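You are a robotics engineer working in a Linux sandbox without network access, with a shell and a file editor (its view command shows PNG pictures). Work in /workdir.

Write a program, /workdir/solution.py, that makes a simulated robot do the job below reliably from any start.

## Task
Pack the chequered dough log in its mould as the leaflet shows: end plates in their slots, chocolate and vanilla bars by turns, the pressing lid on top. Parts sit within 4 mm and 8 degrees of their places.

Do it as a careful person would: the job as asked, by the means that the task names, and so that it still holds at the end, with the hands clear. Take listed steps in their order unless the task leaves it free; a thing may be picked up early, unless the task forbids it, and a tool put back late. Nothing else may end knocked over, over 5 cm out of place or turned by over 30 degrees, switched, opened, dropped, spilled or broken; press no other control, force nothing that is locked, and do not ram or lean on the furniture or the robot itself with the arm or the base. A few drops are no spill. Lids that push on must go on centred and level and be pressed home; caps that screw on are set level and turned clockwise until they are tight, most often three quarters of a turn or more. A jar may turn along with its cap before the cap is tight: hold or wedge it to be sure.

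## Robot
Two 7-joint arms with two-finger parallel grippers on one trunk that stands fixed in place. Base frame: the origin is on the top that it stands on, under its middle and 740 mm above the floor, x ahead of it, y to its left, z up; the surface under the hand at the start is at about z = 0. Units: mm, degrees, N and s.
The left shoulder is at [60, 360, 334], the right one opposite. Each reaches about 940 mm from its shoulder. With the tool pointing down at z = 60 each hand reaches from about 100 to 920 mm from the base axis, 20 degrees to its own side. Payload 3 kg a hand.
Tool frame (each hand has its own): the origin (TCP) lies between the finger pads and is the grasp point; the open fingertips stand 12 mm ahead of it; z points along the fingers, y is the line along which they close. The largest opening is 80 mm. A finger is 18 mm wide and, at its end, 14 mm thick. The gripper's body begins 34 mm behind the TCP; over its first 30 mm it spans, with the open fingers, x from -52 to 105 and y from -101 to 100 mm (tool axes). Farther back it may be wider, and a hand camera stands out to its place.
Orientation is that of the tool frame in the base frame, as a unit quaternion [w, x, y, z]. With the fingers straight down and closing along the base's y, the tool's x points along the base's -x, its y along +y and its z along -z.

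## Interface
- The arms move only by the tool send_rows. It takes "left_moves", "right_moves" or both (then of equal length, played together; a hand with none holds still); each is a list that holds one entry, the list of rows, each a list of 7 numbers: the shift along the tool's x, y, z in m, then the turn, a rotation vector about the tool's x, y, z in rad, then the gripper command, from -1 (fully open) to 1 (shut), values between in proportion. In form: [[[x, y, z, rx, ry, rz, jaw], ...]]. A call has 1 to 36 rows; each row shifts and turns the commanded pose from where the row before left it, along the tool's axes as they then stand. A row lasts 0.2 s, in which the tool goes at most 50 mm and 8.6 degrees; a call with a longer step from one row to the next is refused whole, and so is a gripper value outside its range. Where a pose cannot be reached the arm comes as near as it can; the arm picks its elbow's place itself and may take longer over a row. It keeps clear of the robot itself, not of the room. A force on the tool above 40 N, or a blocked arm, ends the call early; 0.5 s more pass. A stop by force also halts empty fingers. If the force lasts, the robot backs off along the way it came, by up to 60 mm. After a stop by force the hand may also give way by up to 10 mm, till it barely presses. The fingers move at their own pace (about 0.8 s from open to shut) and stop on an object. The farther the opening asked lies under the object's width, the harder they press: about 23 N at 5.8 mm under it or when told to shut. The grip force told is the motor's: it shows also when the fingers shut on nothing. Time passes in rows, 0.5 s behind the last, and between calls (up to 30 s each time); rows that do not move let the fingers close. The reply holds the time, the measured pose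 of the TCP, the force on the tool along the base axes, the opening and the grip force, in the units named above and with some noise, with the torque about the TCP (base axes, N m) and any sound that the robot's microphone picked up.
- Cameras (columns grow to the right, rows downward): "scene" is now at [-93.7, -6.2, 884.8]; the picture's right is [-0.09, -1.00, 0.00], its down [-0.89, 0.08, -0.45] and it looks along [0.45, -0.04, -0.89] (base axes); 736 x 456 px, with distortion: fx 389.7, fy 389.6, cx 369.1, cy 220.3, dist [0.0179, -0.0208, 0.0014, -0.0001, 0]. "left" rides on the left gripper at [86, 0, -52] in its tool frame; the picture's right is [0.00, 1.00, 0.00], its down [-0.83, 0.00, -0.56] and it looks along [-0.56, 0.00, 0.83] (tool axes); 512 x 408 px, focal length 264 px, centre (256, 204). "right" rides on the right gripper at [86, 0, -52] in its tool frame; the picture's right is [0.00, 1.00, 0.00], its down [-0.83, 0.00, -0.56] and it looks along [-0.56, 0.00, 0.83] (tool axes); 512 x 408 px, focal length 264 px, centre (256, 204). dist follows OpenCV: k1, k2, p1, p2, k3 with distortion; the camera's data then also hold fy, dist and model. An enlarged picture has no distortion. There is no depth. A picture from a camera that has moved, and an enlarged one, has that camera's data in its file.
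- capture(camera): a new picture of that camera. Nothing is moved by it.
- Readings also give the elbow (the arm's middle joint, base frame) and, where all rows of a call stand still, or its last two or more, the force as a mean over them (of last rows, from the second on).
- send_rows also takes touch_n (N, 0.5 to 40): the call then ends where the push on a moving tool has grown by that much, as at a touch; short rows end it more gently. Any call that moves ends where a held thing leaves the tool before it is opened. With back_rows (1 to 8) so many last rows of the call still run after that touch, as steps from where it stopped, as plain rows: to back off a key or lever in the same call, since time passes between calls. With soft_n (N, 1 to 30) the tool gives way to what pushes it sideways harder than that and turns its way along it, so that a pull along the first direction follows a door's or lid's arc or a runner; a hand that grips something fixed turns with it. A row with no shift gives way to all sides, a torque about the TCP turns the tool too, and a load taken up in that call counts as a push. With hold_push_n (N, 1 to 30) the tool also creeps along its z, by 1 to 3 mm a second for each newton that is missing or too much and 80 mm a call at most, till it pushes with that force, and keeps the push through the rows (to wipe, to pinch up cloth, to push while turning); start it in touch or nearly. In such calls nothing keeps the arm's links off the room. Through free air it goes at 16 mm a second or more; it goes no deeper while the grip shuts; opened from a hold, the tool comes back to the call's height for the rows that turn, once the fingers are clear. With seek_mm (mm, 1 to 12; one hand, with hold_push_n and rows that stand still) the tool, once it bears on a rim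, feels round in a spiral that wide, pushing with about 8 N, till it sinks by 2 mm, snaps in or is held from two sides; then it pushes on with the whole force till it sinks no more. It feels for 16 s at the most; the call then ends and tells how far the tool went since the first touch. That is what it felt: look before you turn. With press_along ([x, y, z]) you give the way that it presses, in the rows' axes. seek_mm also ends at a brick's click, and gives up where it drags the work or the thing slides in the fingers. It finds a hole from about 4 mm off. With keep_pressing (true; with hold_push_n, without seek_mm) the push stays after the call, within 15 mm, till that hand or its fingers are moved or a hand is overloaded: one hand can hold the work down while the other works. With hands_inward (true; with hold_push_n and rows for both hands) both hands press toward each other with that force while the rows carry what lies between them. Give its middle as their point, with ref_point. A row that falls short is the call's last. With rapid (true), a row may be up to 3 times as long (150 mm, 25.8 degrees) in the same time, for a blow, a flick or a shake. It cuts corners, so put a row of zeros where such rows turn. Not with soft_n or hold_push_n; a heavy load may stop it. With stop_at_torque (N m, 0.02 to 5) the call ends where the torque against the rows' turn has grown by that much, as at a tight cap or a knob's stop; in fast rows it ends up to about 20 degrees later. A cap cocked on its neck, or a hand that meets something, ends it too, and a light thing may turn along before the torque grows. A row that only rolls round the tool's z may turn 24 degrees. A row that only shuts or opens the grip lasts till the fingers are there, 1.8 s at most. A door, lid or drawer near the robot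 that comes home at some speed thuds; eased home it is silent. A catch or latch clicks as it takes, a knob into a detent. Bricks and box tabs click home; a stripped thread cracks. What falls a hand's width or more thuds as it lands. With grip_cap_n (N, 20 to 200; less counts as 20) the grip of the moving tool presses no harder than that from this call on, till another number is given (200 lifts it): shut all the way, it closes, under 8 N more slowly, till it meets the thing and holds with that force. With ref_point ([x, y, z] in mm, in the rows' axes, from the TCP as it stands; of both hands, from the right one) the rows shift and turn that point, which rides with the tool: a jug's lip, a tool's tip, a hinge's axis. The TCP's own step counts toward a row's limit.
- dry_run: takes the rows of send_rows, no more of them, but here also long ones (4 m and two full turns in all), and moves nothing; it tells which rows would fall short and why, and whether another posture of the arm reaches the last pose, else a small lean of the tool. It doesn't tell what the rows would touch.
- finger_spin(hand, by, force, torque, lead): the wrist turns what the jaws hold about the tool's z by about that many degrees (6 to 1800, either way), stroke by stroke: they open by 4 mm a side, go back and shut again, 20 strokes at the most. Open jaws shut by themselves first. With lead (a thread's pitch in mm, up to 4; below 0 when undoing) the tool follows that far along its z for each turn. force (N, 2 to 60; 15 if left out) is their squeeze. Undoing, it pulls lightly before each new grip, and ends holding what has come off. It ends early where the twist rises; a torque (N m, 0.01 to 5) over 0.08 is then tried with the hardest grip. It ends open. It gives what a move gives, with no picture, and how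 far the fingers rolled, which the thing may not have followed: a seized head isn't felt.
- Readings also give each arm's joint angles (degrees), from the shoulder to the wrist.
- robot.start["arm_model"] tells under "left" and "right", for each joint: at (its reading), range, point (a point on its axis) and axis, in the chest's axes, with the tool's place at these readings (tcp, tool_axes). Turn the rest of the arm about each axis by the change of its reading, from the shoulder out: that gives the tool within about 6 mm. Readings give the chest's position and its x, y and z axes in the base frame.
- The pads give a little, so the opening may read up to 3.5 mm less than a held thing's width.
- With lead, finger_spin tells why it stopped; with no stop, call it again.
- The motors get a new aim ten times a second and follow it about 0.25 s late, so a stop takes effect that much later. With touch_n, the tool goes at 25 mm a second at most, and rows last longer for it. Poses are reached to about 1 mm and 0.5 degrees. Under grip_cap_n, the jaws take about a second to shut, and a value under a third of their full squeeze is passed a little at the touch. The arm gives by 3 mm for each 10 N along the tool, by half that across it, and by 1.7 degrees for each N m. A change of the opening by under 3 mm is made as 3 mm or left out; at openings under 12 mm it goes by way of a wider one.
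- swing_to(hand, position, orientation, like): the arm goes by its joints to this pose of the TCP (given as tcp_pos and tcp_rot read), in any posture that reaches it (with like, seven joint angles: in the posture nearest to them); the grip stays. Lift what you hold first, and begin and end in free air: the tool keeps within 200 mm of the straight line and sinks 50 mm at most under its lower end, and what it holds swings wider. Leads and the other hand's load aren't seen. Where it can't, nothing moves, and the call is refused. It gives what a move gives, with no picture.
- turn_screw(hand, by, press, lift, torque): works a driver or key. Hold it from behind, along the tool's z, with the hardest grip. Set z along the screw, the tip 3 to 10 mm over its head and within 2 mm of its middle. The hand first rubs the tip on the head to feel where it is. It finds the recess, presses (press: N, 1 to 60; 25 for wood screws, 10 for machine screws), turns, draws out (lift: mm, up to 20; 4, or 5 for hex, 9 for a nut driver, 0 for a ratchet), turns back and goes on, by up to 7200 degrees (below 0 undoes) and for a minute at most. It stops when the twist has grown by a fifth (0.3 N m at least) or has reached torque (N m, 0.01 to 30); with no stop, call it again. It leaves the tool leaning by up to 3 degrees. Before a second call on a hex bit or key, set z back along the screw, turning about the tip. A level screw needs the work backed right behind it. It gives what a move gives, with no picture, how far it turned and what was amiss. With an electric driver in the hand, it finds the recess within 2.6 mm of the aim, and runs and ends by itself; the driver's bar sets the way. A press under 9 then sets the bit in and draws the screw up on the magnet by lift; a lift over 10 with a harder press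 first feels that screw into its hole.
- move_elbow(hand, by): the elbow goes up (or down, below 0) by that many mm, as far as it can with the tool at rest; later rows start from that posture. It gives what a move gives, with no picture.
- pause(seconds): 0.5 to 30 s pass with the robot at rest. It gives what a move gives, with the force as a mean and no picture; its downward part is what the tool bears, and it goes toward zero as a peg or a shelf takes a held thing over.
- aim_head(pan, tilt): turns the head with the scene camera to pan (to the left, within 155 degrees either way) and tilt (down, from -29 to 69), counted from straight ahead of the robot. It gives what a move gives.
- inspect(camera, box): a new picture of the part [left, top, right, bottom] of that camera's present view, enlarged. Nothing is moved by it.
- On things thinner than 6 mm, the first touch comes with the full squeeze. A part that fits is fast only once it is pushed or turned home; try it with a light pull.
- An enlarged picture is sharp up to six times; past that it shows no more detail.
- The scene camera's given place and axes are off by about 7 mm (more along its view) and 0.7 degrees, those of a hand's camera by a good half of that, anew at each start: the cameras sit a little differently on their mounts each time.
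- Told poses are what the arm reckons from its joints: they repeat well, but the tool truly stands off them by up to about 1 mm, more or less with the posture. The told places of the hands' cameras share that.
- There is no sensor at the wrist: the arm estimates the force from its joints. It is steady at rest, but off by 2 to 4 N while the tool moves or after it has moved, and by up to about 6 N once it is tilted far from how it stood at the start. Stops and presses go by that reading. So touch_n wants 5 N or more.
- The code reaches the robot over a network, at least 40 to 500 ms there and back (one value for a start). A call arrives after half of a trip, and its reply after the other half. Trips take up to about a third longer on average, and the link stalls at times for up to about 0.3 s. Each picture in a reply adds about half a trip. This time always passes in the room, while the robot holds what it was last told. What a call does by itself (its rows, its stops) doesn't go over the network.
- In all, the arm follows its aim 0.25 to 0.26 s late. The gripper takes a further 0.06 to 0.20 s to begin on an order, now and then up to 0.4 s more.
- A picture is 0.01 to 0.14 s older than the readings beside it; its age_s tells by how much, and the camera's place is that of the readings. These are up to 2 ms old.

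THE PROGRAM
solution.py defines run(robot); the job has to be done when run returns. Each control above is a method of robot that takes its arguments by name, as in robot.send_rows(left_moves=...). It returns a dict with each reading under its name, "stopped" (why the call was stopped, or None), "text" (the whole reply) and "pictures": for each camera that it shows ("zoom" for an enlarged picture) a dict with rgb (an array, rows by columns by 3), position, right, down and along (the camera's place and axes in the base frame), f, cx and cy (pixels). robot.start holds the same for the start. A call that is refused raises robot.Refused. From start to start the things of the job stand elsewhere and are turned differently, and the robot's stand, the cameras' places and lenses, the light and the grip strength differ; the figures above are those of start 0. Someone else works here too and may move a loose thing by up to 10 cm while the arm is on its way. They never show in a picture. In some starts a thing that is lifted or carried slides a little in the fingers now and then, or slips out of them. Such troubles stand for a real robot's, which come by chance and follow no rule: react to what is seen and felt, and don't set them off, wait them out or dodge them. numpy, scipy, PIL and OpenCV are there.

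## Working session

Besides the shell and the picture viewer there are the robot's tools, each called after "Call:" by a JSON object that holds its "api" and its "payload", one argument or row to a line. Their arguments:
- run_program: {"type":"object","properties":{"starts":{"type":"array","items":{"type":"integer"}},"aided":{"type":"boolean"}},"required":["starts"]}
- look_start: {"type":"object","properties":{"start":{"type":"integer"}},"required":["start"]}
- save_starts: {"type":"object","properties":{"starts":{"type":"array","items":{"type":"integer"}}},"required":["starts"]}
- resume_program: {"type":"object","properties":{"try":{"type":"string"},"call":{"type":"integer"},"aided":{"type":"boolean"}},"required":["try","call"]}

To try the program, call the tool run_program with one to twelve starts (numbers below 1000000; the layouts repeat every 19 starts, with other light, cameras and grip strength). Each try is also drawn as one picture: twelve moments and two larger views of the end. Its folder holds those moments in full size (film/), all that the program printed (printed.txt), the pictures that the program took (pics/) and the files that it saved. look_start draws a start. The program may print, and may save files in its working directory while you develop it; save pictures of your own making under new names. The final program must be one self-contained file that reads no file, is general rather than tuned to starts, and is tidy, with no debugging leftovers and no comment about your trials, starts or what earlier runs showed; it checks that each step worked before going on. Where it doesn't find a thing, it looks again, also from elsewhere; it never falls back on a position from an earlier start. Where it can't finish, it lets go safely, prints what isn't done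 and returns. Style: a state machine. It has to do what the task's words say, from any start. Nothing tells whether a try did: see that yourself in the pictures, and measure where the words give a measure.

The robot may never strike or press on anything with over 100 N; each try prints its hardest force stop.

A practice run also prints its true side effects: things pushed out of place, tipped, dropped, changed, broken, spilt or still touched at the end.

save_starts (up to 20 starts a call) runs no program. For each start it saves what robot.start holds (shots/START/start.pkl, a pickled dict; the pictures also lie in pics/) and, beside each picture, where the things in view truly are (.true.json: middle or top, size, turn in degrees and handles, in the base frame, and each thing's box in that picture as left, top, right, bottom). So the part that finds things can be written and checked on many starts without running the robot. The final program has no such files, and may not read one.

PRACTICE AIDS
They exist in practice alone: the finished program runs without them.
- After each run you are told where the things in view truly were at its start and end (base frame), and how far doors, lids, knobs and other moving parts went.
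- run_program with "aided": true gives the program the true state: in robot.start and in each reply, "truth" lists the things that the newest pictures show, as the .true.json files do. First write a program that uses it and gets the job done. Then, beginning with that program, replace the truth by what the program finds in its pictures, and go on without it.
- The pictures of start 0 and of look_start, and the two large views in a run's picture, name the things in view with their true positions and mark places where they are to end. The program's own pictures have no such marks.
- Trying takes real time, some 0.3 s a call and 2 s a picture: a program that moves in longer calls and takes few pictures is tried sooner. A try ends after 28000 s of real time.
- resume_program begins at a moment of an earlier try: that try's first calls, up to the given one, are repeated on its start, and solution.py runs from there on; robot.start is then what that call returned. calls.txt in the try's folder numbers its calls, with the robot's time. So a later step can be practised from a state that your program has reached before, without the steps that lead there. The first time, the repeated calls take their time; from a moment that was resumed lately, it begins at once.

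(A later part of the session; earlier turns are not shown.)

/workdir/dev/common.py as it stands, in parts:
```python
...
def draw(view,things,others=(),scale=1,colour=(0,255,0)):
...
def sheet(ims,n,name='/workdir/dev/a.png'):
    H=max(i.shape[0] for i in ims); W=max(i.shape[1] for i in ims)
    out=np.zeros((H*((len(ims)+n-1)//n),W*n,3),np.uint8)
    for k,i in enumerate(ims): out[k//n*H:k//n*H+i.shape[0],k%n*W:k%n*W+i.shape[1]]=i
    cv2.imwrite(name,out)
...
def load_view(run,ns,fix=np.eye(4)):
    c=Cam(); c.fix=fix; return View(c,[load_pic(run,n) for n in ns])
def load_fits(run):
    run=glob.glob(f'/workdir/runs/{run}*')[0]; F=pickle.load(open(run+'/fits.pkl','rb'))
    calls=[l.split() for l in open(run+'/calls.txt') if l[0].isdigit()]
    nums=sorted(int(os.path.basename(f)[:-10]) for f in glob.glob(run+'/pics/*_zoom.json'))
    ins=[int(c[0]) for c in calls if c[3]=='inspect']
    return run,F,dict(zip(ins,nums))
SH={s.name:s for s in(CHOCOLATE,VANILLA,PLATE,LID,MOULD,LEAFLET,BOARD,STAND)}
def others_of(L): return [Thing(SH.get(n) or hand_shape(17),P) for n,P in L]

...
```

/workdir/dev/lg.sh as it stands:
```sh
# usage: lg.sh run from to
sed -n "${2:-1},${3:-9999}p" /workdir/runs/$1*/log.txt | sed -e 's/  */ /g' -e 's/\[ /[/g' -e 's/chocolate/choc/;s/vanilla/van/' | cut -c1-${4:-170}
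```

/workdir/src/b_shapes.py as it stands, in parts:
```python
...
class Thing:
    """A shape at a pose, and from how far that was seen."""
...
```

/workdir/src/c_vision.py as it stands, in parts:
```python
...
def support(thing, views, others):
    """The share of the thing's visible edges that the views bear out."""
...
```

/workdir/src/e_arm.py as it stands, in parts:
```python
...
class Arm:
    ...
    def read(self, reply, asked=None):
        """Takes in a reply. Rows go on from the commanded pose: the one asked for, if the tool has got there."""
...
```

```bash
cd /workdir && grep -n 'plan \|!!\|^search\|^check' runs/024_start3/log.txt | cut -c1-130 | sed 's/  */ /g' | tail -42 | head -30; grep -n 'settle board' runs/024_start3/log.txt | head -5 | sed 's/  */ /g'
```

```text
43:search #28 t=44 cpu=42 None
64: plan right [ 475.4 -465.4 50.9] cost 11 [ 0. 0. 33. 0. 0. 0.] 15 0
99:check #72 t=142 cpu=60 end plate 1
106: plan right [ 417.2 -464.6 50.9] cost 12 [ 0. 0. 33. 0. 0. 0.] 15 0
142:check #102 t=183 cpu=64 end plate 2
149: plan left [392.7 132.1 19. ] cost 3 [ 0. 0. 13.5 0. 0. 180. ] 28 0
188:check #136 t=229 cpu=69 bar 1 of layer 1
195: plan left [ 305.5 -385.9 18.9] cost 24 [ 0. 0. 13.5 0. 0. 0. ] 28 0
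235:check #167 t=270 cpu=75 bar 2 of layer 1
242: plan right [296.3 141.1 19. ] cost 11 [ 0. 0. 13.5 0. 0. 0. ] 28 0
277:check #198 t=311 cpu=78 bar 3 of layer 1
284: plan left [ 254.5 -295.5 17.7] cost 33 [ 0. 0. 14. 15.7 -0. 179.3] 28 0
317:check #231 t=359 cpu=84 bar 1 of layer 2
324: plan left [346.1 135.4 18.9] cost 13 [ 0. 0. 13.5 0. 0. 180. ] 28 0
357:check #263 t=404 cpu=88 bar 2 of layer 2
367: plan right [ 366.9 -120.6 105.6] cost 8 [ 0. 0. 13.5 0. 0. 0. ] 28 0
378:search #274 t=423 cpu=96 bar 2 of layer 2
468: plan left [403.4 23.6 19. ] cost 23 [ 0. 0. 14. 0. 10. 0.] 32 -4
504:check #359 t=615 cpu=195 bar 2 of layer 2
518:search #363 t=618 cpu=202 bar 2 of layer 2
606: plan left [ 351.9 -152.1 46.7] cost 8 Push [ 369.3 -152.3 46.7 0.1 -0.1 89.5] -90 [0. 0. 0.] -4.0
617:search #424 t=775 cpu=296 bar 2 of layer 2
705: plan left [ 353.1 -142.8 46.7] cost 8 Push [ 369.4 -142.9 46.7 0.1 -0.1 89.6] -90 [0. 0. 0.] -4.0
728:search #496 t=941 cpu=389 bar 2 of layer 2
813:search #552 t=1087 cpu=489 bar 2 of layer 2
897:search #607 t=1238 cpu=593 bar 2 of layer 2
931: plan right [ 359. -141.1 86.6] cost 19 [ 0. 0. 13.5 0. 0. 180. ] 28 0
940:search #626 t=1299 cpu=638 bar 2 of layer 2
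958:search #642 t=1328 cpu=657 bar 2 of layer 2
16: v9 settle board 0.68 at [345.8 136.7 -0. ] moved [ 0.5 2.2 -0. 0. -0. -1.2] err [-0.2 0.7 -5. ] 0.8 tilt 0.0/0 
17: v9 settle board 0.66 at [ 382.5 -411.7 -0.1] moved [ 4.4 1.1 -0.1 0. -0. -2.8] err [ 6.5 -0.7 -12.1] 1.2 tilt 0.0/0 
```

```bash
cd /workdir && sh dev/lg.sh 024_start3 324 378 170; sh dev/lg.sh 024_start3 468 520 170
```

```text
 plan left [346.1 135.4 18.9] cost 13 [0. 0. 13.5 0. 0. 180. ] 28 0
approach #235 t=362 cpu=85 bar 2 of layer 2
 #240 swing left [-79. 37. 113. 151. -44. 54. -30.] off 1.2
 #241 l to [386.2 134. 220.2] off [-0.2 -0.1 0. ] [0. -0. -0.2] F [-0.4, 3.0, -2.3] w 0.0 22.8
 #242 l to [386.2 133.9 220.2] off [-0.1 -0.1 -0.1] [0. -0. -0.1] F [-0.4, 2.9, -2.3] w 27.9 0.1
 v243 settle choc bar 0.99 at [345.7 136.3 19. ] moved [0.8 0.6 0. -0.1 -0.1 1.2] err [-0.3 0.3 -0. ] 0.8 tilt 0.0/0 
 v243 fit board 0.99 at [345.9 136.1 -0. ] moved [0.7 0.7 0. 0. -0. 1.2] err [-0.1 0.1 -5. ] 0.9 tilt 0.0/0 
 v243 fit board 0.00 at [378. -414. -0.1] moved [0. 0. 0. 0. 0. 0.] err [32. -550. -5.1] 9.1 tilt 0.0/0 
 dry every row is in reach
close_in #244 t=377 cpu=85 bar 2 of layer 2
 #245 l to [345.6 136.3 77.5] off [0. 0.5 0.3] [0.2 0.2 -0.1] F [-1.3, 0.9, 0.5] w 27.9 0.1
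 v246 settle choc bar 0.93 at [346.2 137.3 19. ] moved [1.1 -0.5 0. 0. 0. -0. ] err [0.2 1.3 0. ] 0.8 tilt 0.0/0 
 dry every row is in reach
grasp #247 t=379 cpu=86 bar 2 of layer 2
 #248 l to [346.3 137.3 56.5] off [-0.2 -0.5 -0.3] [0.2 0.1 -0.1] F [-0.2, 2.2, 1.1] w 27.9 0.1
 #249 l to [346.3 137.3 32.5] off [0. -0.3 -0.5] [0.2 0.3 -0.1] F [0.6, 3.1, 0.1] w 27.9 0.0
 #250 l to [346.3 137.2 32.4] off [0.1 0.1 -0.3] [-0.1 -0.3 0.4] F [1.1, 3.9, 0.7] w 17.5 0.6
 #251 l to [346.3 137.1 52. ] off [0.1 0.3 0. ] [-0.2 -0.1 0.2] F [0.0, 0.9, 1.5] w 17.5 0.8
 #252 l to [346.3 137.1 144. ] off [-0.2 0.3 0.4] [0.2 -0.2 -0. ] F [-1.3, 0.8, -2.0] w 17.3 1.0
 v253 settle_held choc bar 0.85 at [346.1 137.6 131.5] moved [-0.1 0.2 -0.2 0.2 -0.8 0.5] err [0.1 1.6 1.5] 0.3 tilt 0.9/0 
bring #253 t=386 cpu=87 bar 2 of layer 2
 #254 l to [370.1 -147.9 144.2] off [0.1 0.8 0.6] [-0. -0.1 -0.2] F [-1.9, 2.1, 0.9] w 17.5 0.9
 #255 l to [370.1 -147.9 130.2] off [-0.1 0.7 0.7] [0. -0. 0.1] F [0.3, 1.6, 2.1] w 17.5 1.4
 v256 settle_held choc bar 0.93 at [369.7 -147.2 117.4] moved [-0.1 -0. -0.4 -0.3 -0.1 -0.1] err [0.7 1.8 0.4] 0.8 tilt 0.3/1 
 v256 fit mould 0.93 at [370.2 -148.3 0.1] moved [-0.3 -0.6 0.1 0. -0. -0.1] err [0.2 1.7 0.1] 0.8 tilt 0.0/0 
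lower #256 t=394 cpu=88 bar 2 of layer 2
 #257 l to [370.7 -148.1 130.5] off [0.2 -0. 0.1] [0.1 -0.3 0. ] F [0.4, 3.5, 0.9] w 17.5 1.1
 #258 l to [370.7 -148.1 82.8] off [0.2 0.5 0. ] [0. 0.1 0. ] F [-0.5, 2.5, 0.0] w 17.5 1.2
 #259 l to [370.7 -148.1 81.8] off [0.2 0.5 -0.4] [0. 0.1 -0.1] F [0.6, 2.3, 0.2] w 17.5 1.0
 #260 l to [370.7 -148.1 69.8] off [0.2 0.7 0.3] [0. 0.1 -0.1] F [0.1, 0.7, -0.3] w 17.5 0.9
 #261 l to [370.8 -147.9 69.9] off [0. 0.5 0.3] [0. 0.1 -0.1] F [0.2, 0.8, 0.1] w 28.3 0.1
 #262 l to [370.8 -147.7 95. ] off [-0.2 -0.5 0.2] [0. 0.1 -0.1] F [-1.8, 2.9, -0.6] w 28.3 0.0
 #263 l to [370.7 -147.9 152. ] off [0.1 -0.1 0.2] [0. 0. 0.1] F [-0.3, 2.4, -0.9] w 28.3 0.0
check #263 t=404 cpu=88 bar 2 of layer 2
 #264 l to [370.4 -178.3 200. ] off [-0.1 0.2 0.1] [-0.2 0.1 -0.1] F [0.6, 1.5, -1.0] w 28.3 0.1
 #266 l to [310.4 -179.1 200. ] off [-0.3 -0.2 0.3] [-0.2 -0. 0.1] F [0.2, 1.4, -0.2] w 28.3 0.1
 v265 fit mould 0.90 at [369.6 -147.8 0.2] moved [0.5 0.6 0.2 0. -0. 0. ] err [-0.4 2.2 0.2] 0.8 tilt 0.0/0 
 v265 best_fit choc bar 0.55 at [370.2 -147.4 47.7] moved [0.9 0.3 0.6 -0.1 0. 0.2] err [1.2 2.6 0.7] 1.9 tilt 0.1/0 
 v265 settle choc bar 0.20 at [316.7 -125. 95.2] moved [9.6 -13.1 66.2 0. 0. -5.2] err [-52.3 25. 48.2] 1.8 tilt 0.0/0 
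 v265 settle choc bar 0.98 at [350.6 -152.4 29.2] moved [-9.6 2.7 -17.8 0.1 -0. 2.6] err [-0.4 -3.4 0.2] 0.6 tilt 0.1/0 
 v265 settle choc bar 0.12 at [298.2 -131.7 9. ] moved [-2.2 6.7 -38. 0. -0. 1. ] err [-52.8 17.3 -20. ] 7.0 tilt 0.0/0 
 v265 settle choc bar 0.94 at [366.9 -120.6 105.6] moved [15.6 -12.7 40.6 -0.4 -8.3 3.2] err [-2.1 29.4 58.6] 2.2 tilt 8.3/0 
choose #267 t=407 cpu=93 bar 2 of layer 2
 plan right [366.9 -120.6 105.6] cost 8 [0. 0. 13.5 0. 0. 0. ] 28 0
approach #267 t=407 cpu=93 bar 2 of layer 2
 #271 swing right [-18. -59. 47. 157. 49. 76. -94.] off 3.6
 #272 r to [325. -151.3 306.7] off [0.1 0.2 0.1] [0. 0. 0.] F [-0.3, 1.1, 3.4] w 0.0 21.4
 #273 r to [325. -151.2 306.7] off [0.1 0. 0.1] [0. 0. 0.] F [-0.3, 1.1, 3.4] w 27.9 0.0
 v274 settle choc bar 0.36 at [360.5 -122.6 92.8] moved [-3.7 6.6 -12.3 -0.4 -18.9 2.4] err [-8.5 27.4 45.8] 5.1 tilt 27.2/0 
 v274 fit board 0.99 at [347. 136.8 -0. ] moved [0.8 -1. 0. 0. -0. -1.1] err [1. 0.8 -5. ] -0.2 tilt 0.0/0 
 v274 fit board 0.00 at [378. -414. -0.1] moved [0. 0. 0. 0. 0. 0.] err [2. -3. -12.1] 1.1 tilt 0.0/0 
 v274 settle choc bar 1.00 at [402.1 22.7 19. ] moved [1.1 1.2 0. 0. 0. -1.5] err [0.1 0.7 -0. ] -0.5 tilt 0.0/0 
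 v274 settle choc bar 0.52 at [423.8 -5.7 37. ] moved [4.8 20.9 28. -0. 0. 7.5] err [21.8 -27.7 18. ] -0.5 tilt 0.0/0 
 v274 settle choc bar 0.15 at [304.4 -80.8 9. ] moved [-5.3 2.4 -0. 0. -0. 1.8] err [-46.6 68.2 -20. ] -0.2 tilt 0.0/0 
search #274 t=423 cpu=96 bar 2 of layer 2
 plan left [403.4 23.6 19. ] cost 23 [0. 0. 14. 0. 10. 0.] 32 -4
approach #330 t=572 cpu=192 bar 2 of layer 2
 #334 swing left [25. -9. 26. 149. -0. 30. -156.] off 3.5
 #335 l to [354.7 8.6 217.6] off [-0.1 -0.1 -0.1] [0.1 -0.1 0. ] F [-0.1, 2.0, 0.0] w 0.0 22.1
 #336 l to [354.7 8.6 217.6] off [-0.1 -0.1 -0.1] [0.1 -0.1 0. ] F [-0.2, 2.1, -0.1] w 31.9 0.1
 v337 settle choc bar 0.99 at [401.3 24.8 19. ] moved [2.5 -0.1 -0. 0. 0. 0. ] err [-0.7 2.8 -0. ] 0.9 tilt 0.0/0 
 v337 fit board 0.99 at [344.1 137. -0. ] moved [0.4 2. 0. 0. 0. -0. ] err [-1.9 1. -5. ] 0.9 tilt 0.0/0 
 v337 fit board 0.00 at [374.4 -415.8 -0.1] moved [0. 0. 0. 0. 0. 0.] err [28.4 -551.8 -5.1] 8.0 tilt 0.0/0 
 dry every row is in reach
close_in #338 t=588 cpu=193 bar 2 of layer 2
 #339 l to [396.1 31.9 77.3] off [0.6 0.1 0.7] [0.2 -0.2 0.3] F [-1.8, 2.5, -0.9] w 31.9 0.1
 v340 settle choc bar 1.00 at [402.4 24.4 19. ] moved [-1.2 -0.1 -0. -0. 0. 0. ] err [0.4 2.4 -0. ] 0.9 tilt 0.0/0 
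 dry every row is in reach
grasp #341 t=591 cpu=194 bar 2 of layer 2
 #342 l to [400.5 29.8 56.6] off [0.4 0.8 0.3] [-0.1 -0.1 -0.1] F [-1.5, 1.6, 2.1] w 31.9 0.0
 #343 l to [404.2 27.9 33. ] off [0.1 0.2 -0. ] [0. -0.1 0. ] F [-0.7, 3.5, 0.2] w 31.9 0.0
 #344 l to [404.2 28. 33. ] off [0.3 0.2 0.2] [0. -0.1 -0.1] F [-0.7, 3.2, 0.4] w 17.3 0.7
 #345 l to [404.3 28.2 53. ] off [0.6 -0. -0.1] [0. 0. 0.] F [-1.9, 3.3, -0.9] w 17.5 1.3
 #346 l to [404.3 28.2 145. ] off [-0.4 -0.4 -0.7] [-0.1 0. -0.1] F [-0.2, 2.9, -1.5] w 17.3 0.8
 v347 settle_held choc bar 0.97 at [403.4 27.7 131. ] moved [0.5 -0.3 -0.2 0. 0.4 0.8] err [0.4 1.7 0. ] 0.6 tilt 0.4/0 
bring #347 t=598 cpu=194 bar 2 of layer 2
 #348 l to [369.9 -147.3 145.1] off [1.1 -0.3 0. ] [0.2 0. 0.4] F [-0.9, 2.4, -1.4] w 17.3 0.7
 #349 l to [369.9 -147.3 131.1] off [0.9 -0.3 -0.1] [-0. 0. 0.2] F [1.3, 2.8, -0.7] w 17.3 0.3
 v350 settle_held choc bar 0.96 at [368.4 -143.9 116.7] moved [-0.1 -0. 0.1 -0. 0.3 -0.1] err [0.4 1.1 0.7] 1.0 tilt 0.3/0 
 v350 fit mould 0.94 at [370.5 -148.5 0.1] moved [-0.7 -0.8 0.1 -0. -0. -0. ] err [0.5 1.5 0.1] 0.8 tilt 0.0/0 
 #351 l to [370.8 -148. 131. ] off [0.3 -0.1 -0.1] [-0.1 -0. -0. ] F [-0.9, 2.8, -1.4] w 17.3 0.8
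 v352 settle_held choc bar 0.95 at [370.8 -148.7 117.2] moved [0. -0. 0.2 0.1 0.1 0.2] err [-0.2 1.3 1.2] 1.0 tilt 0.1/1 
 v352 fit mould 0.95 at [370.3 -148.6 0.1] moved [-0.1 0.2 0.1 0. -0. -0. ] err [0.3 1.4 0.1] 0.8 tilt 0.0/0 
lower #352 t=604 cpu=195 bar 2 of layer 2
 #353 l to [370.7 -148. 131.1] off [0.2 -0.1 0.2] [-0.2 -0.1 0.2] F [-0.6, 2.9, -1.2] w 17.3 1.0
 #354 l to [370.7 -148. 84. ] off [0.2 -0.3 -0.1] [-0.1 -0.1 -0.2] F [1.1, 2.9, -0.4] w 17.3 0.9
 #355 l to [370.7 -148. 83. ] off [0.1 -0.2 -0.4] [-0.1 -0.1 -0.2] F [1.1, 3.0, -2.0] w 17.3 0.8
 #356 l to [370.7 -148. 71. ] off [-0.4 -0. 0.9] [-0. -0.1 -0.3] F [-0.2, 2.0, 1.6] w 17.5 1.2
 #357 l to [370.5 -148. 71.3] off [-0.3 0.3 -0.6] [-0. -0.1 0.3] F [0.0, 2.4, 0.0] w 27.6 0.1
 #358 l to [370.4 -148. 96.2] off [-0. 0. -0.1] [-0. -0.1 0.2] F [-0.1, 2.1, -2.5] w 27.6 0.1
 #359 l to [370.4 -148. 152. ] off [0.1 0. 0.1] [-0.1 0. 0.1] F [-2.6, 1.9, -2.8] w 27.6 0.1
check #359 t=615 cpu=195 bar 2 of layer 2
 #360 l to [370.3 -178.6 200. ] off [0.3 0. 0.1] [0.1 0.1 0.2] F [-1.1, 0.4, -0.8] w 27.6 0.1
 #362 l to [310.3 -179.4 200. ] off [-0.2 -0.3 0.2] [0. 0. 0.1] F [-1.3, 3.1, -1.1] w 27.6 0.0
 v361 fit mould 0.88 at [369.6 -148. -0.1] moved [0.6 0.7 -0.1 0. 0. 0. ] err [-0.4 2. -0.1] 0.8 tilt 0.0/0 
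 v361 best_fit choc bar 0.29 at [369.3 -148.8 47. ] moved [0.2 -1.3 -0.1 0. -0. 0.7] err [0.3 1.2 -0. ] 2.5 tilt 0.0/0 
 v361 settle choc bar 0.20 at [316.7 -125.3 94.9] moved [9.4 -13.2 65.9 0. 0. -5.2] err [-53.3 24.7 29.9] 0.8 tilt 0.0/0 
 v361 settle choc bar 1.00 at [351. -152.6 28.9] moved [-9.6 2.3 -18.1 -0. -0. 2.7] err [-0. -3.6 -0.1] 0.7 tilt 0.0/0 
 v361 settle choc bar 0.09 at [297.9 -130. 9. ] moved [-0.3 6.7 -38. 0. -0. 1.1] err [-53.1 19. -20. ] 7.1 tilt 0.0/0 
 v361 settle choc bar 0.96 at [350.9 -150. 28.9] moved [-14.1 2.1 -36.1 0. -0. 2.7] err [-0.1 -1. -0.1] 0.7 tilt 0.0/0 
 v361 settle choc bar 0.11 at [297.9 -129.8 9. ] moved [-6.3 14.4 -56. -0. -0. 2.1] err [-53.1 19.2 -20. ] 8.1 tilt 0.0/0 
 v361 settle choc bar 0.98 at [350.9 -151. 28.9] moved [-15.1 2.1 -54.1 -0. -0. 2.7] err [-0.1 -2. -0.1] 0.7 tilt 0.0/0 
 v361 settle choc bar 0.11 at [313.5 -172.2 25.2] moved [3.2 24.1 -57.8 -13.8 16.2 9.2] err [-37.5 -23.2 -3.8] 53.3 tilt 21.3/0 
 v361 settle choc bar 0.99 at [350.8 -137.2 28.9] moved [-15.5 9.2 -72.1 0. 0. 2.7] err [-0.2 11.8 -0.1] 0.7 tilt 0.0/0 
 v361 settle choc bar 0.09 at [332. -187. 30.8] moved [-7.4 30. -70.2 -10.2 16.3 -2.1] err [-19. -38. 1.8] 58.4 tilt 19.2/0 
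search #363 t=618 cpu=202 bar 2 of layer 2
 v371 fit board 0.84 at [343.6 137. -0. ] moved [-0.1 0.6 -0. 0. 0. -0.2] 
 v371 fit board 0.91 at [382.4 -411.7 -0.1] moved [4. -8.1 -0. 0. -0. 1.1] 
```

```bash
cd /workdir && cat > dev/c1.py <<'EOF'
exec(open('/workdir/dev/common.py').read())
run,F,M=load_fits(sys.argv[1]); ims=[]
for vn in map(int,sys.argv[2:]):
    f=[f for f in F if f[0]==vn and f[1]=='best_fit'][0]
    t=Thing(SH[f[2]],f[4]); O=others_of(f[6])
    for n in (vn,vn+2):
        v=load_view(run,[M[n]],f[5]); ims+=[np.clip(v.rgb-8,0,255).astype('u1')[:,:,::-1],draw(v,[t],O)]
        print(n,support(t,[v],O))
sheet(ims,2)
EOF
python dev/c1.py 024_start3 265
```

```text
265 0.5517241379310345
267 0.5463917525773195
```

View /workdir/dev/a.png

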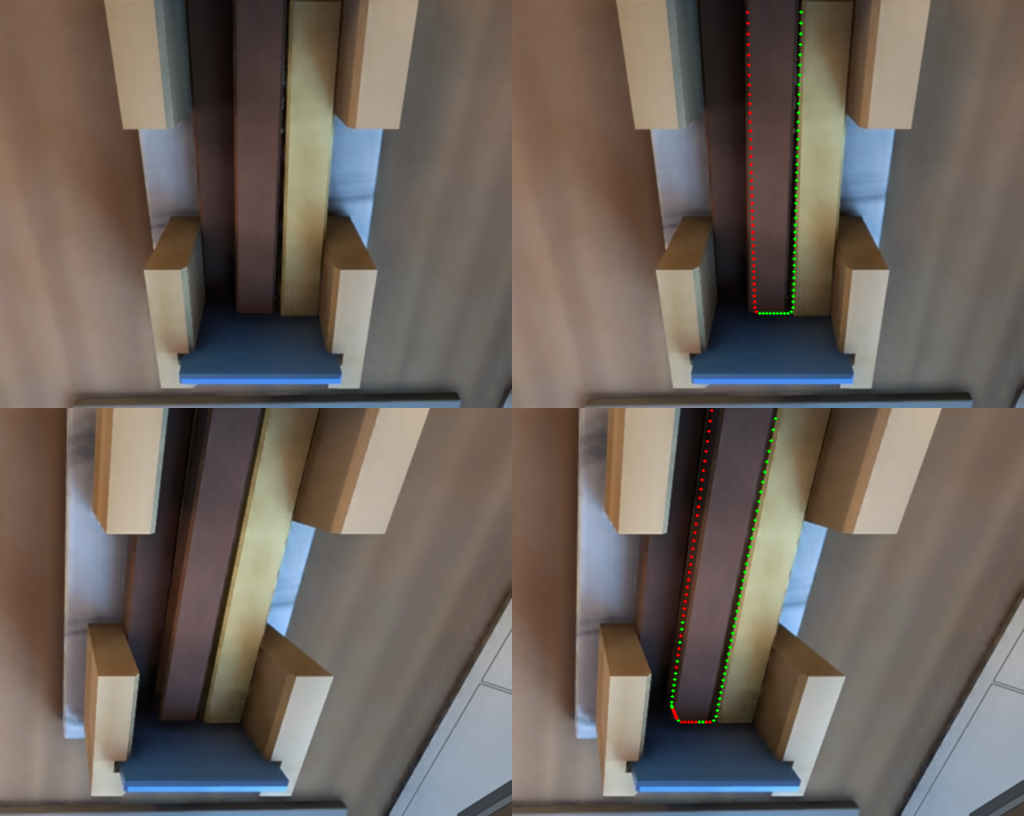

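```bash
cd /workdir && n=$(grep -n '!!' runs/024_start14/log.txt | head -1 | cut -d: -f1); sh dev/lg.sh 024_start14 $((n-8)) $((n+22)) 150; ls runs/024_start14/film | tail -4; ls runs/024_start14/v*.jpg | sed -n 14,26p | xargs -n1 basename | tr '\n' ' '
```

```text
 #74 r to [399.7 -365.1 83.9] off [-0.3 0.1 0.2] [0.1 0.3 -0. ] F [0.2, 1.0, 0.3] w 15.1 0.0
 #75 r to [399.6 -365.1 84. ] off [-0.3 0.1 0.1] [0.1 0.2 -0. ] F [0.3, 0.9, 0.3] w 4.3 42.9
 #76 r to [399.4 -365. 104.1] off [-0.5 -0.2 -0.2] [0. -0. -0.] F [0.9, 1.1, 1.1] w 4.3 42.7
 #77 r to [399.4 -365. 196.2] off [-0.1 0. 0.5] [-0.1 0.1 0. ] F [-1.5, 1.5, -0.5] w 4.3 42.9
 v78 settle_held end plate 1.00 at [399.6 -364.9 163.1] moved [0.1 0.3 0.2 0. -0.5 0. ] err [-0.4 0.1 0.1] 0.1 tilt 0.5/0 
bring #78 t=140 cpu=39 end plate 2
 STOPPED send_rows stopped in row 4 (right hand): the held thing left the tool; the commanded pose is now the measured one
 #79 r to [369.5 14.1 196. ] off [25.6 -319.2 -0.7] [0.1 0. -75.6] F [-0.7, 0.6, 0.2] w 0.0 33.6
 !! Setback('stopped in row 4 (right hand): the held thing left the tool; the commanded pose is now the measured one')
recover #79 t=142 cpu=39 end plate 2
 #80 r to [395.1 -304.9 220.3] off [-0.2 0.1 -0.2] [0.1 0.1 -0. ] F [0.8, 0.8, 0.2] w 0.0 33.7
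put_back #80 t=143 cpu=39 end plate 2
 #81 r to [399.4 -365. 196.3] off [0.2 -0.3 -0.3] [0.3 0. -0.1] F [0.2, 3.1, 0.7] w 0.0 33.4
 #82 r to [399.4 -365. 109.1] off [0.6 -0.3 0.3] [0.2 0. 0.1] F [0.4, 2.1, -0.5] w 0.0 32.8
 #83 r to [399.6 -365.1 109.2] off [0.3 -0.1 0.1] [0.1 0. 0.1] F [0.4, 2.2, -0.5] w 15.1 0.1
 #84 r to [399.7 -365.1 134.2] off [-0.2 0.1 -0.4] [0.1 0. 0. ] F [-0.5, 1.6, 0.4] w 15.1 0.0
 #85 r to [399.6 -365.1 152. ] off [-0. 0.2 0.6] [0.1 0. 0. ] F [0.1, 1.7, -1.5] w 15.1 0.0
search #85 t=153 cpu=39 end plate 2
 v93 fit board 0.90 at [361.5 191.9 -0. ] moved [0. -0.1 -0. 0. 0. -0. ] 
 v93 fit board 0.80 at [358.2 -309.8 -0.1] moved [0.8 2.2 -0. -0. -0. 0.2] 
 v93 settle van bar 0.99 at [288. -281.5 18.9] moved [-2.1 1.7 -0. 0.1 0. -0.1] err [-2. 1.5 -0.1] -0.2 tilt 0.0/0 
 v93 settle van bar 0.98 at [295.8 -337.5 18.9] moved [2.1 -1.9 -0. -0. -0. -0.2] err [-2.2 1.5 -0.1] 0.2 tilt 0.0/0 
 v93 settle van bar 0.82 at [252.5 -424.7 18.1] moved [1.4 2.8 -0.1 -1.2 -0.5 0.1] err [-2.5 1.3 0.1] 0.3 tilt 9.1/9 
 v93 settle pressing lid 0.79 at [444.3 -225.6 27.9] moved [-1.9 -0.1 0. 0. -0. -0.1] err [-1.7 0.4 -0.1] -0.4 tilt 0.1/0 
 v93 settle end plate 0.41 at [397.5 -446.2 41. ] moved [-6.7 0.4 -0. -0. -0. 2.3] err [-4.5 -0.2 -3. ] -14.7 tilt 0.0/109 
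 v93 settle end plate 0.24 at [400.4 -446.4 41. ] moved [-1.7 10.1 -0. -0.1 -0. 7.7] err [-1.6 -0.4 -3. ] -21.3 tilt 0.1/109 
 v93 settle end plate 0.33 at [396.6 -438.3 41. ] moved [-7.5 -7.4 -0. -0. -0. -1.5] err [-5.4 7.7 -3. ] -6.5 tilt 0.0/109 
 v93 settle end plate 0.36 at [250.9 -296.1 50.9] moved [-0.4 -6.1 -0. 0. -0. -15.4] err [-151.1 149.9 6.9] 87.6 tilt 0.0/109 
 v93 settle end plate 0.22 at [269.9 -200.3 50.9] moved [-0.1 -0.3 0. -0.1 0. -6.9] err [-99.1 -86.3 -10.1] 5.1 tilt 0.1/0 
 v93 settle end plate 0.55 at [241. -245.7 50.9] moved [11. -5.7 0. 0. 0. -0. ] err [-128. -131.7 -10.1] -0.0 tilt 0.0/0 
 v93 settle end plate 0.10 at [415.8 -463. 41. ] moved [-4.8 -2.1 -0. 0. -0. -1.3] err [13.8 -17. -3. ] -78.3 tilt 0.0/109 
08_841s.png
09_993s.png
10_1118s.png
11_1315s.png
v102.jpg v112.jpg v121.jpg v129.jpg v136.jpg v143.jpg v152.jpg v156.jpg v161.jpg v171.jpg v180.jpg v188.jpg v195.jpg 
```

```bash
cd /workdir && grep -n 'plan \|!!\|^search\|^nudge' runs/024_start2/log.txt | cut -c1-130 | sed 's/  */ /g' | tail -32
```

```text
72: plan right [ 463. -355.8 50.9] cost 3 [ 0. 0. 33. 0. 0. 0.] 15 0
113: plan right [ 402.4 -356.5 50.9] cost 15 [ 0. 0. 33. 0. 0. 180.] 15 0
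153: plan left [460.8 260.3 19. ] cost 12 [ 0. 0. 13.5 0. 0. 0. ] 28 0
196: plan left [ 288.9 -280.5 18.9] cost 14 [ 0. 0. 13.5 0. 0. 180. ] 28 0
239: plan right [302.9 245. 19. ] cost 14 [ 0. 0. 13.5 0. 0. 180. ] 28 0
281: plan left [ 289.9 -333.9 18.9] cost 11 [ 0. 0. 13.5 0. 0. 180. ] 28 0
321: plan right [269.3 113.6 9. ] cost 6 Drag [237.5 56.5 9. 0. -0. 33.5] 0 0 35.0
334:nudge #245 t=405 cpu=91 bar 2 of layer 2
346:search #252 t=423 cpu=93 bar 2 of layer 2
430: plan right [236.9 58.8 9. ] cost 7 [ 0. 0. 13.5 0. 0. 0. ] 28 0
470: plan left [ 220.3 -206.5 18.3] cost 17 [ 0. 0. 14. 15.7 -0. 179.3] 28 0
510: plan right [384.3 270.7 19. ] cost 5 Push [394.5 171.2 19. -0.1 -0. 95.9] -90 [0. 0. 0.] -4.0
523:nudge #370 t=671 cpu=199 bar 1 of layer 3
534: plan left [393.4 176.5 19. ] cost 14 [ 0. 0. 13.5 0. 0. 0. ] 28 0
574: plan left [ 221.4 -422.6 9. ] cost 22 Push [ 221.8 -462.6 9. 0. -0. 90.6] -90 [-25. -0. -0.] 4.5
586: !! Setback('the vanilla bar is no longer where it was')
590:search #422 t=781 cpu=238 bar 2 of layer 3
601: plan left [ 221.9 -423.1 9. ] cost 22 Push [ 222.4 -463.1 9. -0. 0. 90.7] -90 [-25. -0. -0.] 4.5
616: !! Setback('the vanilla bar is no longer where it was')
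620:search #451 t=861 cpu=284 bar 2 of layer 3
631: plan right [ 222.1 -422.8 9. ] cost 37 Drag [ 252. -414.5 9. 0. -0. 120.7] 180 30 35.0
644:nudge #477 t=938 cpu=319 bar 2 of layer 3
656: plan right [ 228.8 -441.4 9. ] cost 84 [ 0. 0. 15. -46.6 0. 173.9] 23 0
669: !! Setback('the right hand has no room at the vanilla bar')
673: plan right [ 230. -441.4 9.1] cost 84 [ 0. 0. 15. 0. -30. 0.] 23 0
686: !! Setback('the right hand has no room at the vanilla bar')
690: plan right [ 230.4 -442. 9.1] cost 97 [ 0. 0. 15. -46.6 0. 173.9] 23 0
703: !! Setback('the right hand has no room at the vanilla bar')
707: plan right [ 230. -441.7 9.1] cost 98 [ 0. 0. 15. 0. -30. 0.] 23 0
720: !! Setback('the right hand has no room at the vanilla bar')
724: plan right [ 230.4 -441.6 9.1] cost 16 Drag [ 341.8 -429. 9.1 -0.2 -0. 170.9] 0 -30 35.0
737:nudge #549 t=1079 cpu=348 bar 2 of layer 3
```

```bash
cd /workdir && sh dev/lg.sh 024_start2 334 356 150; echo ...; sh dev/lg.sh 024_start2 574 587 150; echo ...; sh dev/lg.sh 024_start2 631 670 150; echo ...;  sh dev/lg.sh 024_start2 737 760 150; python - <<'EOF'
import cv2,numpy as np,glob
a=cv2.imread('/workdir/runs/024_start14/v093.jpg')[300:720,700:1200]
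L=sorted(glob.glob('/workdir/runs/024_start14/v1[0-3]*.jpg')); print(L)
b=cv2.imread(L[2]); b=cv2.resize(b,None,fx=840/b.shape[0],fy=840/b.shape[0])
cv2.imwrite('/workdir/dev/a.png',np.hstack([cv2.resize(a,None,fx=2,fy=2)[:,200:900],b[:840]]))
EOF
```

```text
nudge #245 t=405 cpu=91 bar 2 of layer 2
 #246 r to [222.3 110. 44.9] off [0.7 0.2 -0.4] [0.3 0. -0.1] F [0.3, -0.8, 1.1] w 27.9 0.0
 #247 r to [222.3 109.9 22.4] off [0.5 0.4 0.3] [0.3 0. -0. ] F [-1.4, -0.2, 0.0] w 27.9 0.1
 #248 r to [222.5 110.1 22.5] off [0.2 0.3 -0.1] [-0.4 -0.1 -0. ] F [-0.8, -1.2, 1.1] w 17.4 0.8
 #249 r to [198.8 30.1 25.5] off [0. 0.1 0. ] [0.1 0. 0.2] F [-2.5, 0.2, 3.7] w 17.4 1.1
 #250 r to [198.8 30.1 25.5] off [0. 0.1 -0.2] [0.1 0. 0.1] F [-2.4, 0.3, 3.0] w 28.5 0.0
 #251 r to [198.9 30.1 200. ] off [-0.9 -0.1 0.5] [0.1 -0.1 0.1] F [-2.6, 0.3, -0.2] w 28.5 0.0
 v252 fit board 0.97 at [358.4 251.9 0. ] moved [0.9 -0.9 0. 0. -0. -0. ] err [5.4 2.9 -5. ] 0.4 tilt 0.0/0 
 v252 fit board 0.00 at [359.6 -303.3 -0.1] moved [0. 0. 0. 0. 0. 0.] err [-0.4 0.7 -12.1] -0.2 tilt 0.0/0 
 v252 settle choc bar 0.96 at [236.7 57. 9. ] moved [0.4 1.1 -0. 0. 0.1 0.2] err [-0.3 2. 0. ] 0.3 tilt 0.0/0 
 v252 settle choc bar 0.96 at [236.8 57. 9. ] moved [2.2 -3.6 0. -0. -0. 2.2] err [-0.2 2. 0. ] 0.2 tilt 0.0/0 
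 v252 settle choc bar 0.34 at [294.5 -22.9 9. ] moved [-4.9 1.3 0. -0. 0. 2. ] err [-57.5 29.1 -20. ] 0.0 tilt 0.0/0 
search #252 t=423 cpu=93 bar 2 of layer 2
 v260 fit board 0.75 at [356. 249.6 0. ] moved [-2. 2.6 -0. 0. -0. -0.3] 
 v260 fit board 0.96 at [360.6 -305.1 -0.1] moved [-1.8 -0.9 -0. 0. -0. -0.2] 
 v260 settle van bar 0.31 at [225.5 -428.4 9. ] moved [-6. -4.5 0. 0. 0. 5.2] err [3.5 -5.4 0. ] 5.9 tilt 0.0/0 
 v260 settle van bar 0.65 at [200.9 -206.2 33. ] moved [11.5 3.3 1.7 -3.9 -9.3 5.3] err [-21.1 0.8 14. ] -0.4 tilt 10.1/9 
 v260 settle van bar 0.35 at [222.3 -419.4 15.9] moved [8.9 1.8 6.9 -33.1 0.2 -0.2] err [0.3 3.6 6.9] 5.8 tilt 33.1/0 
 v260 settle van bar 0.55 at [560.3 114.2 15.3] moved [-5.1 6.9 6.3 -27.7 -1.1 4.4] err [172.3 164.2 -31.7] -5.5 tilt 27.7/0 
 v260 settle van bar 0.35 at [231.3 -571.8 9. ] moved [3.2 0.8 0. -0. 0. 1.8] err [9.3 -148.8 0. ] -0.2 tilt 0.0/0 
 v260 settle van bar 0.33 at [231.5 -515.3 9. ] moved [-10.1 1.6 0. -0. 0. -6.1] err [9.5 -92.3 0. ] -0.1 tilt 0.0/0 
 v260 settle choc bar 0.31 at [199.7 -197.2 9. ] moved [-4.2 1.1 -0. -0. -0. -6.4] err [-152.3 -145.2 -20. ] -80.4 tilt 0.0/0 
 v260 settle choc bar 0.42 at [298.2 -72.6 9. ] moved [-8.8 3.5 0. 0. 0. 1.9] err [-53.8 -20.6 -20. ] -0.1 tilt 0.0/0 
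...
 plan left [221.4 -422.6 9. ] cost 22 Push [221.8 -462.6 9. 0. -0. 90.6] -90 [-25. -0. -0.] 4.5
approach #409 t=733 cpu=226 bar 2 of layer 3
 #415 swing left [52. 54. 24. 59. 4. 79. -113.] off 0.2
 #416 l to [305.2 -339.2 200. ] off [0. 0. -0.1] [0. 0. 0.] F [-0.1, 0.2, -0.8] w 0.0 17.9
 #417 l to [305.2 -339.2 200. ] off [0.1 0. -0.1] [0. 0. 0.] F [-0.1, 0.2, -0.9] w 0.0 18.0
 v418 settle van bar 0.97 at [221. -422.5 9. ] moved [0.1 0.3 -0.1 0. -0. -0.1] err [-1. 0.5 -0. ] 0.6 tilt 0.0/0 
 v418 fit board 0.00 at [353. 250.1 0. ] moved [0. 0. 0. 0. 0. 0.] err [-7. 554.1 -12. ] 3.3 tilt 0.0/0 
 v418 fit board 1.00 at [358.4 -303.7 -0.1] moved [0.3 1. 0. -0. -0. 0. ] err [-1.6 0.3 -12.1] -0.1 tilt 0.0/0 
 dry every row is in reach
close_in #419 t=773 cpu=227 bar 2 of layer 3
 #420 l to [225.3 -340.4 98.8] off [-0.2 -0.1 0. ] [0. -0. 0.1] F [0.1, 0.9, -0.6] w 0.0 18.3
 v421 settle van bar 0.80 at [222.5 -421.9 12.8] moved [0.5 -1.5 3.9 -31.5 2.6 5.8] err [0.5 1.1 3.8] 5.3 tilt 31.6/0 
 !! Setback('the van bar is no longer where it was')
recover #421 t=776 cpu=229 bar 2 of layer 3
...
 plan right [222.1 -422.8 9. ] cost 37 Drag [252. -414.5 9. 0. -0. 120.7] 180 30 35.0
approach #464 t=892 cpu=318 bar 2 of layer 3
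 #470 swing right [56. 96. -104. 164. 66. 127. -24.] off 4.1
 #471 r to [222.4 -490.6 182.6] off [0. -0.1 0.1] [-0.1 -0.1 -0. ] F [-2.3, 0.0, -0.4] w 0.0 20.2
 #472 r to [222.4 -490.6 182.6] off [0. -0.1 0.1] [-0.1 -0.1 -0. ] F [-2.3, 0.1, -0.4] w 27.9 0.1
 v473 settle van bar 1.00 at [221. -421.9 9. ] moved [1. 1.1 0. 0. 0. -0.5] err [-1. 1.1 -0. ] 0.2 tilt 0.0/0 
 v473 fit board 0.00 at [352.8 249.3 0. ] moved [0. 0. 0. 0. 0. 0.] err [-7.2 553.3 -12. ] 3.1 tilt 0.0/0 
 v473 fit board 0.97 at [360.1 -303.1 -0.1] moved [7.2 0. 0. 0. 0. 0.1] err [0.1 0.9 -12.1] -0.3 tilt 0.0/0 
 dry every row is in reach
close_in #474 t=935 cpu=319 bar 2 of layer 3
 #475 r to [221.2 -490.3 63. ] off [0.5 0.2 0.7] [0. 0.3 -0.1] F [-1.3, 0.8, 0.2] w 27.9 0.1
 v476 settle van bar 1.00 at [221.1 -422. 8.9] moved [-0.2 -0. -0.1 -0. 0. 0.2] err [-0.9 1. -0.1] 0.3 tilt 0.0/0 
 dry every row is in reach
nudge #477 t=938 cpu=319 bar 2 of layer 3
 #478 r to [221.4 -479.2 43.4] off [-0.6 0.2 -0.2] [0. -0.1 -0.4] F [-1.3, -0.8, 1.0] w 27.9 0.1
 #479 r to [221.3 -468. 24. ] off [0.4 -0.6 0.1] [0. -0.1 -0.4] F [-2.8, -1.8, 1.0] w 27.9 0.0
 #480 r to [221.5 -468.2 24. ] off [0.3 -0.5 0.1] [0. -0.1 0.2] F [-2.0, -1.4, 1.1] w 17.4 0.5
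 #481 r to [274.3 -453.5 36.9] off [-0. 0. -0.1] [-0.1 0.3 -0.1] F [-0.8, 0.1, 2.1] w 17.1 0.1
 #482 r to [274.2 -453.5 36.9] off [-0. 0. 0.] [-0.2 0.2 -0.1] F [-0.8, 0.1, 2.0] w 27.9 0.0
 #483 r to [280.6 -464.2 200. ] off [-0.4 0.2 0.9] [-0.3 0.2 -0. ] F [0.0, 0.8, -0.3] w 27.9 0.1
 v484 fit board 0.00 at [352.8 249.3 0. ] moved [0. 0. 0. 0. 0. 0.] err [-7.2 553.3 -12. ] 3.1 tilt 0.0/0 
 v484 fit board 1.00 at [359.5 -304.1 -0.1] moved [-0.9 0.6 0. 0. -0. -0.1] err [-0.5 -0.1 -12.1] -0.4 tilt 0.0/0 
 v484 settle van bar 0.10 at [247.4 -426.3 18.9] moved [-9. 9.5 10. 0. -0. -6.8] err [17.4 14.7 9.9] -27.5 tilt 0.0/90 
 v484 settle van bar 1.00 at [228.8 -441.4 9. ] moved [-3.8 0.5 0. 0.1 -0. -3. ] err [-1.2 -0.4 0. ] -0.0 tilt 0.1/90 
choose #484 t=953 cpu=320 bar 2 of layer 3
 plan right [228.8 -441.4 9. ] cost 84 [0. 0. 15. -46.6 0. 173.9] 23 0
approach #484 t=953 cpu=321 bar 2 of layer 3
 #492 swing right [-129. 57. 100. 151. -39. 84. 52.] off 1.4
 #493 r to [327.9 -470. 189. ] off [0.1 0.2 -0.2] [0. 0.1 0. ] F [-1.1, 1.4, -0.9] w 0.0 20.5
 #494 r to [327.9 -469.9 189. ] off [0.1 0.1 -0.1] [0. 0.1 0. ] F [-1.2, 1.3, -0.9] w 23.1 0.1
 v495 settle van bar 0.98 at [230.3 -441.6 9. ] moved [-1.3 -0.8 0. 0. -0. -0. ] err [0.3 -0.6 0. ] -0.0 tilt 0.1/90 
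 v495 fit board 0.00 at [352.8 249.3 0. ] moved [0. 0. 0. 0. 0. 0.] err [-7.2 553.3 -12. ] 3.1 tilt 0.0/0 
 v495 fit board 1.00 at [361. -304. -0.1] moved [0. -1.6 0. -0. 0. 0.1] err [1. 0. -12.1] -0.3 tilt 0.0/0 
 dry every row is in reach
close_in #496 t=975 cpu=322 bar 2 of layer 3
 #497 r to [247.9 -455.7 63. ] off [-0.1 0.3 -0.9] [0.2 -0.1 -0.1] F [-2.4, 0.0, 1.0] w 23.1 0.1
 v498 settle van bar 1.00 at [230. -441.4 9.1] moved [0.3 0. 0.1 -0.1 0.1 -0.1] err [-0. -0.4 0.1] -0.1 tilt 0.0/90 
 dry right hand would fall short: row 3, 4, 5, 6, 7, 8, 9, 10, 11 (row 3: the arm would meet the robot's body; short by 19.0 mm and 0.0 degrees; anoth
 !! Setback('the right hand has no room at the van bar')
recover #499 t=978 cpu=322 bar 2 of layer 3
...
nudge #549 t=1079 cpu=348 bar 2 of layer 3
 #550 r to [274.5 -478. 43.8] off [-0.1 -0.1 0.5] [0.2 0.1 -0.2] F [-2.3, 0.9, 0.7] w 27.9 0.0
 #551 r to [265.8 -471. 24.2] off [0.6 0.1 1.1] [0.2 0.1 -0.1] F [-0.6, -0.9, 2.5] w 27.9 0.1
 #552 r to [266. -471. 24.6] off [0.5 -0.1 -0.1] [0.1 0. 0.4] F [-0.7, -0.9, 2.3] w 17.7 1.7
 #553 r to [387.1 -440.8 29.7] off [-0.5 0.2 0.2] [-0.2 -0.3 0. ] F [-2.2, 0.8, 1.0] w 17.4 0.5
 #554 r to [386.9 -440.7 29.7] off [-0.4 0. 0.1] [-0.1 -0.2 0. ] F [-2.2, 0.8, 1.1] w 28.2 0.1
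 #555 r to [399.4 -448.7 200. ] off [0.3 -0.8 0.2] [-0.1 -0.1 -0.1] F [-0.7, -0.3, -1.1] w 28.2 0.1
 v556 fit board 0.00 at [353.7 248.1 0. ] moved [0. 0. 0. 0. 0. 0.] err [-6.3 552.1 -12. ] 3.2 tilt 0.0/0 
 v556 fit board 0.92 at [359.2 -304.1 -0.1] moved [0.6 0.2 -0. -0. 0. 0.1] err [-0.8 -0.1 -12.1] -0.2 tilt 0.0/0 
choose #556 t=1098 cpu=348 bar 2 of layer 3
finish #556 t=1098 cpu=348 bar 2 of layer 3
['/workdir/runs/024_start14/v102.jpg', '/workdir/runs/024_start14/v112.jpg', '/workdir/runs/024_start14/v121.jpg', '/workdir/runs/024_start14/v129.jpg', '/workdir/runs/024_start14/v136.jpg']
```

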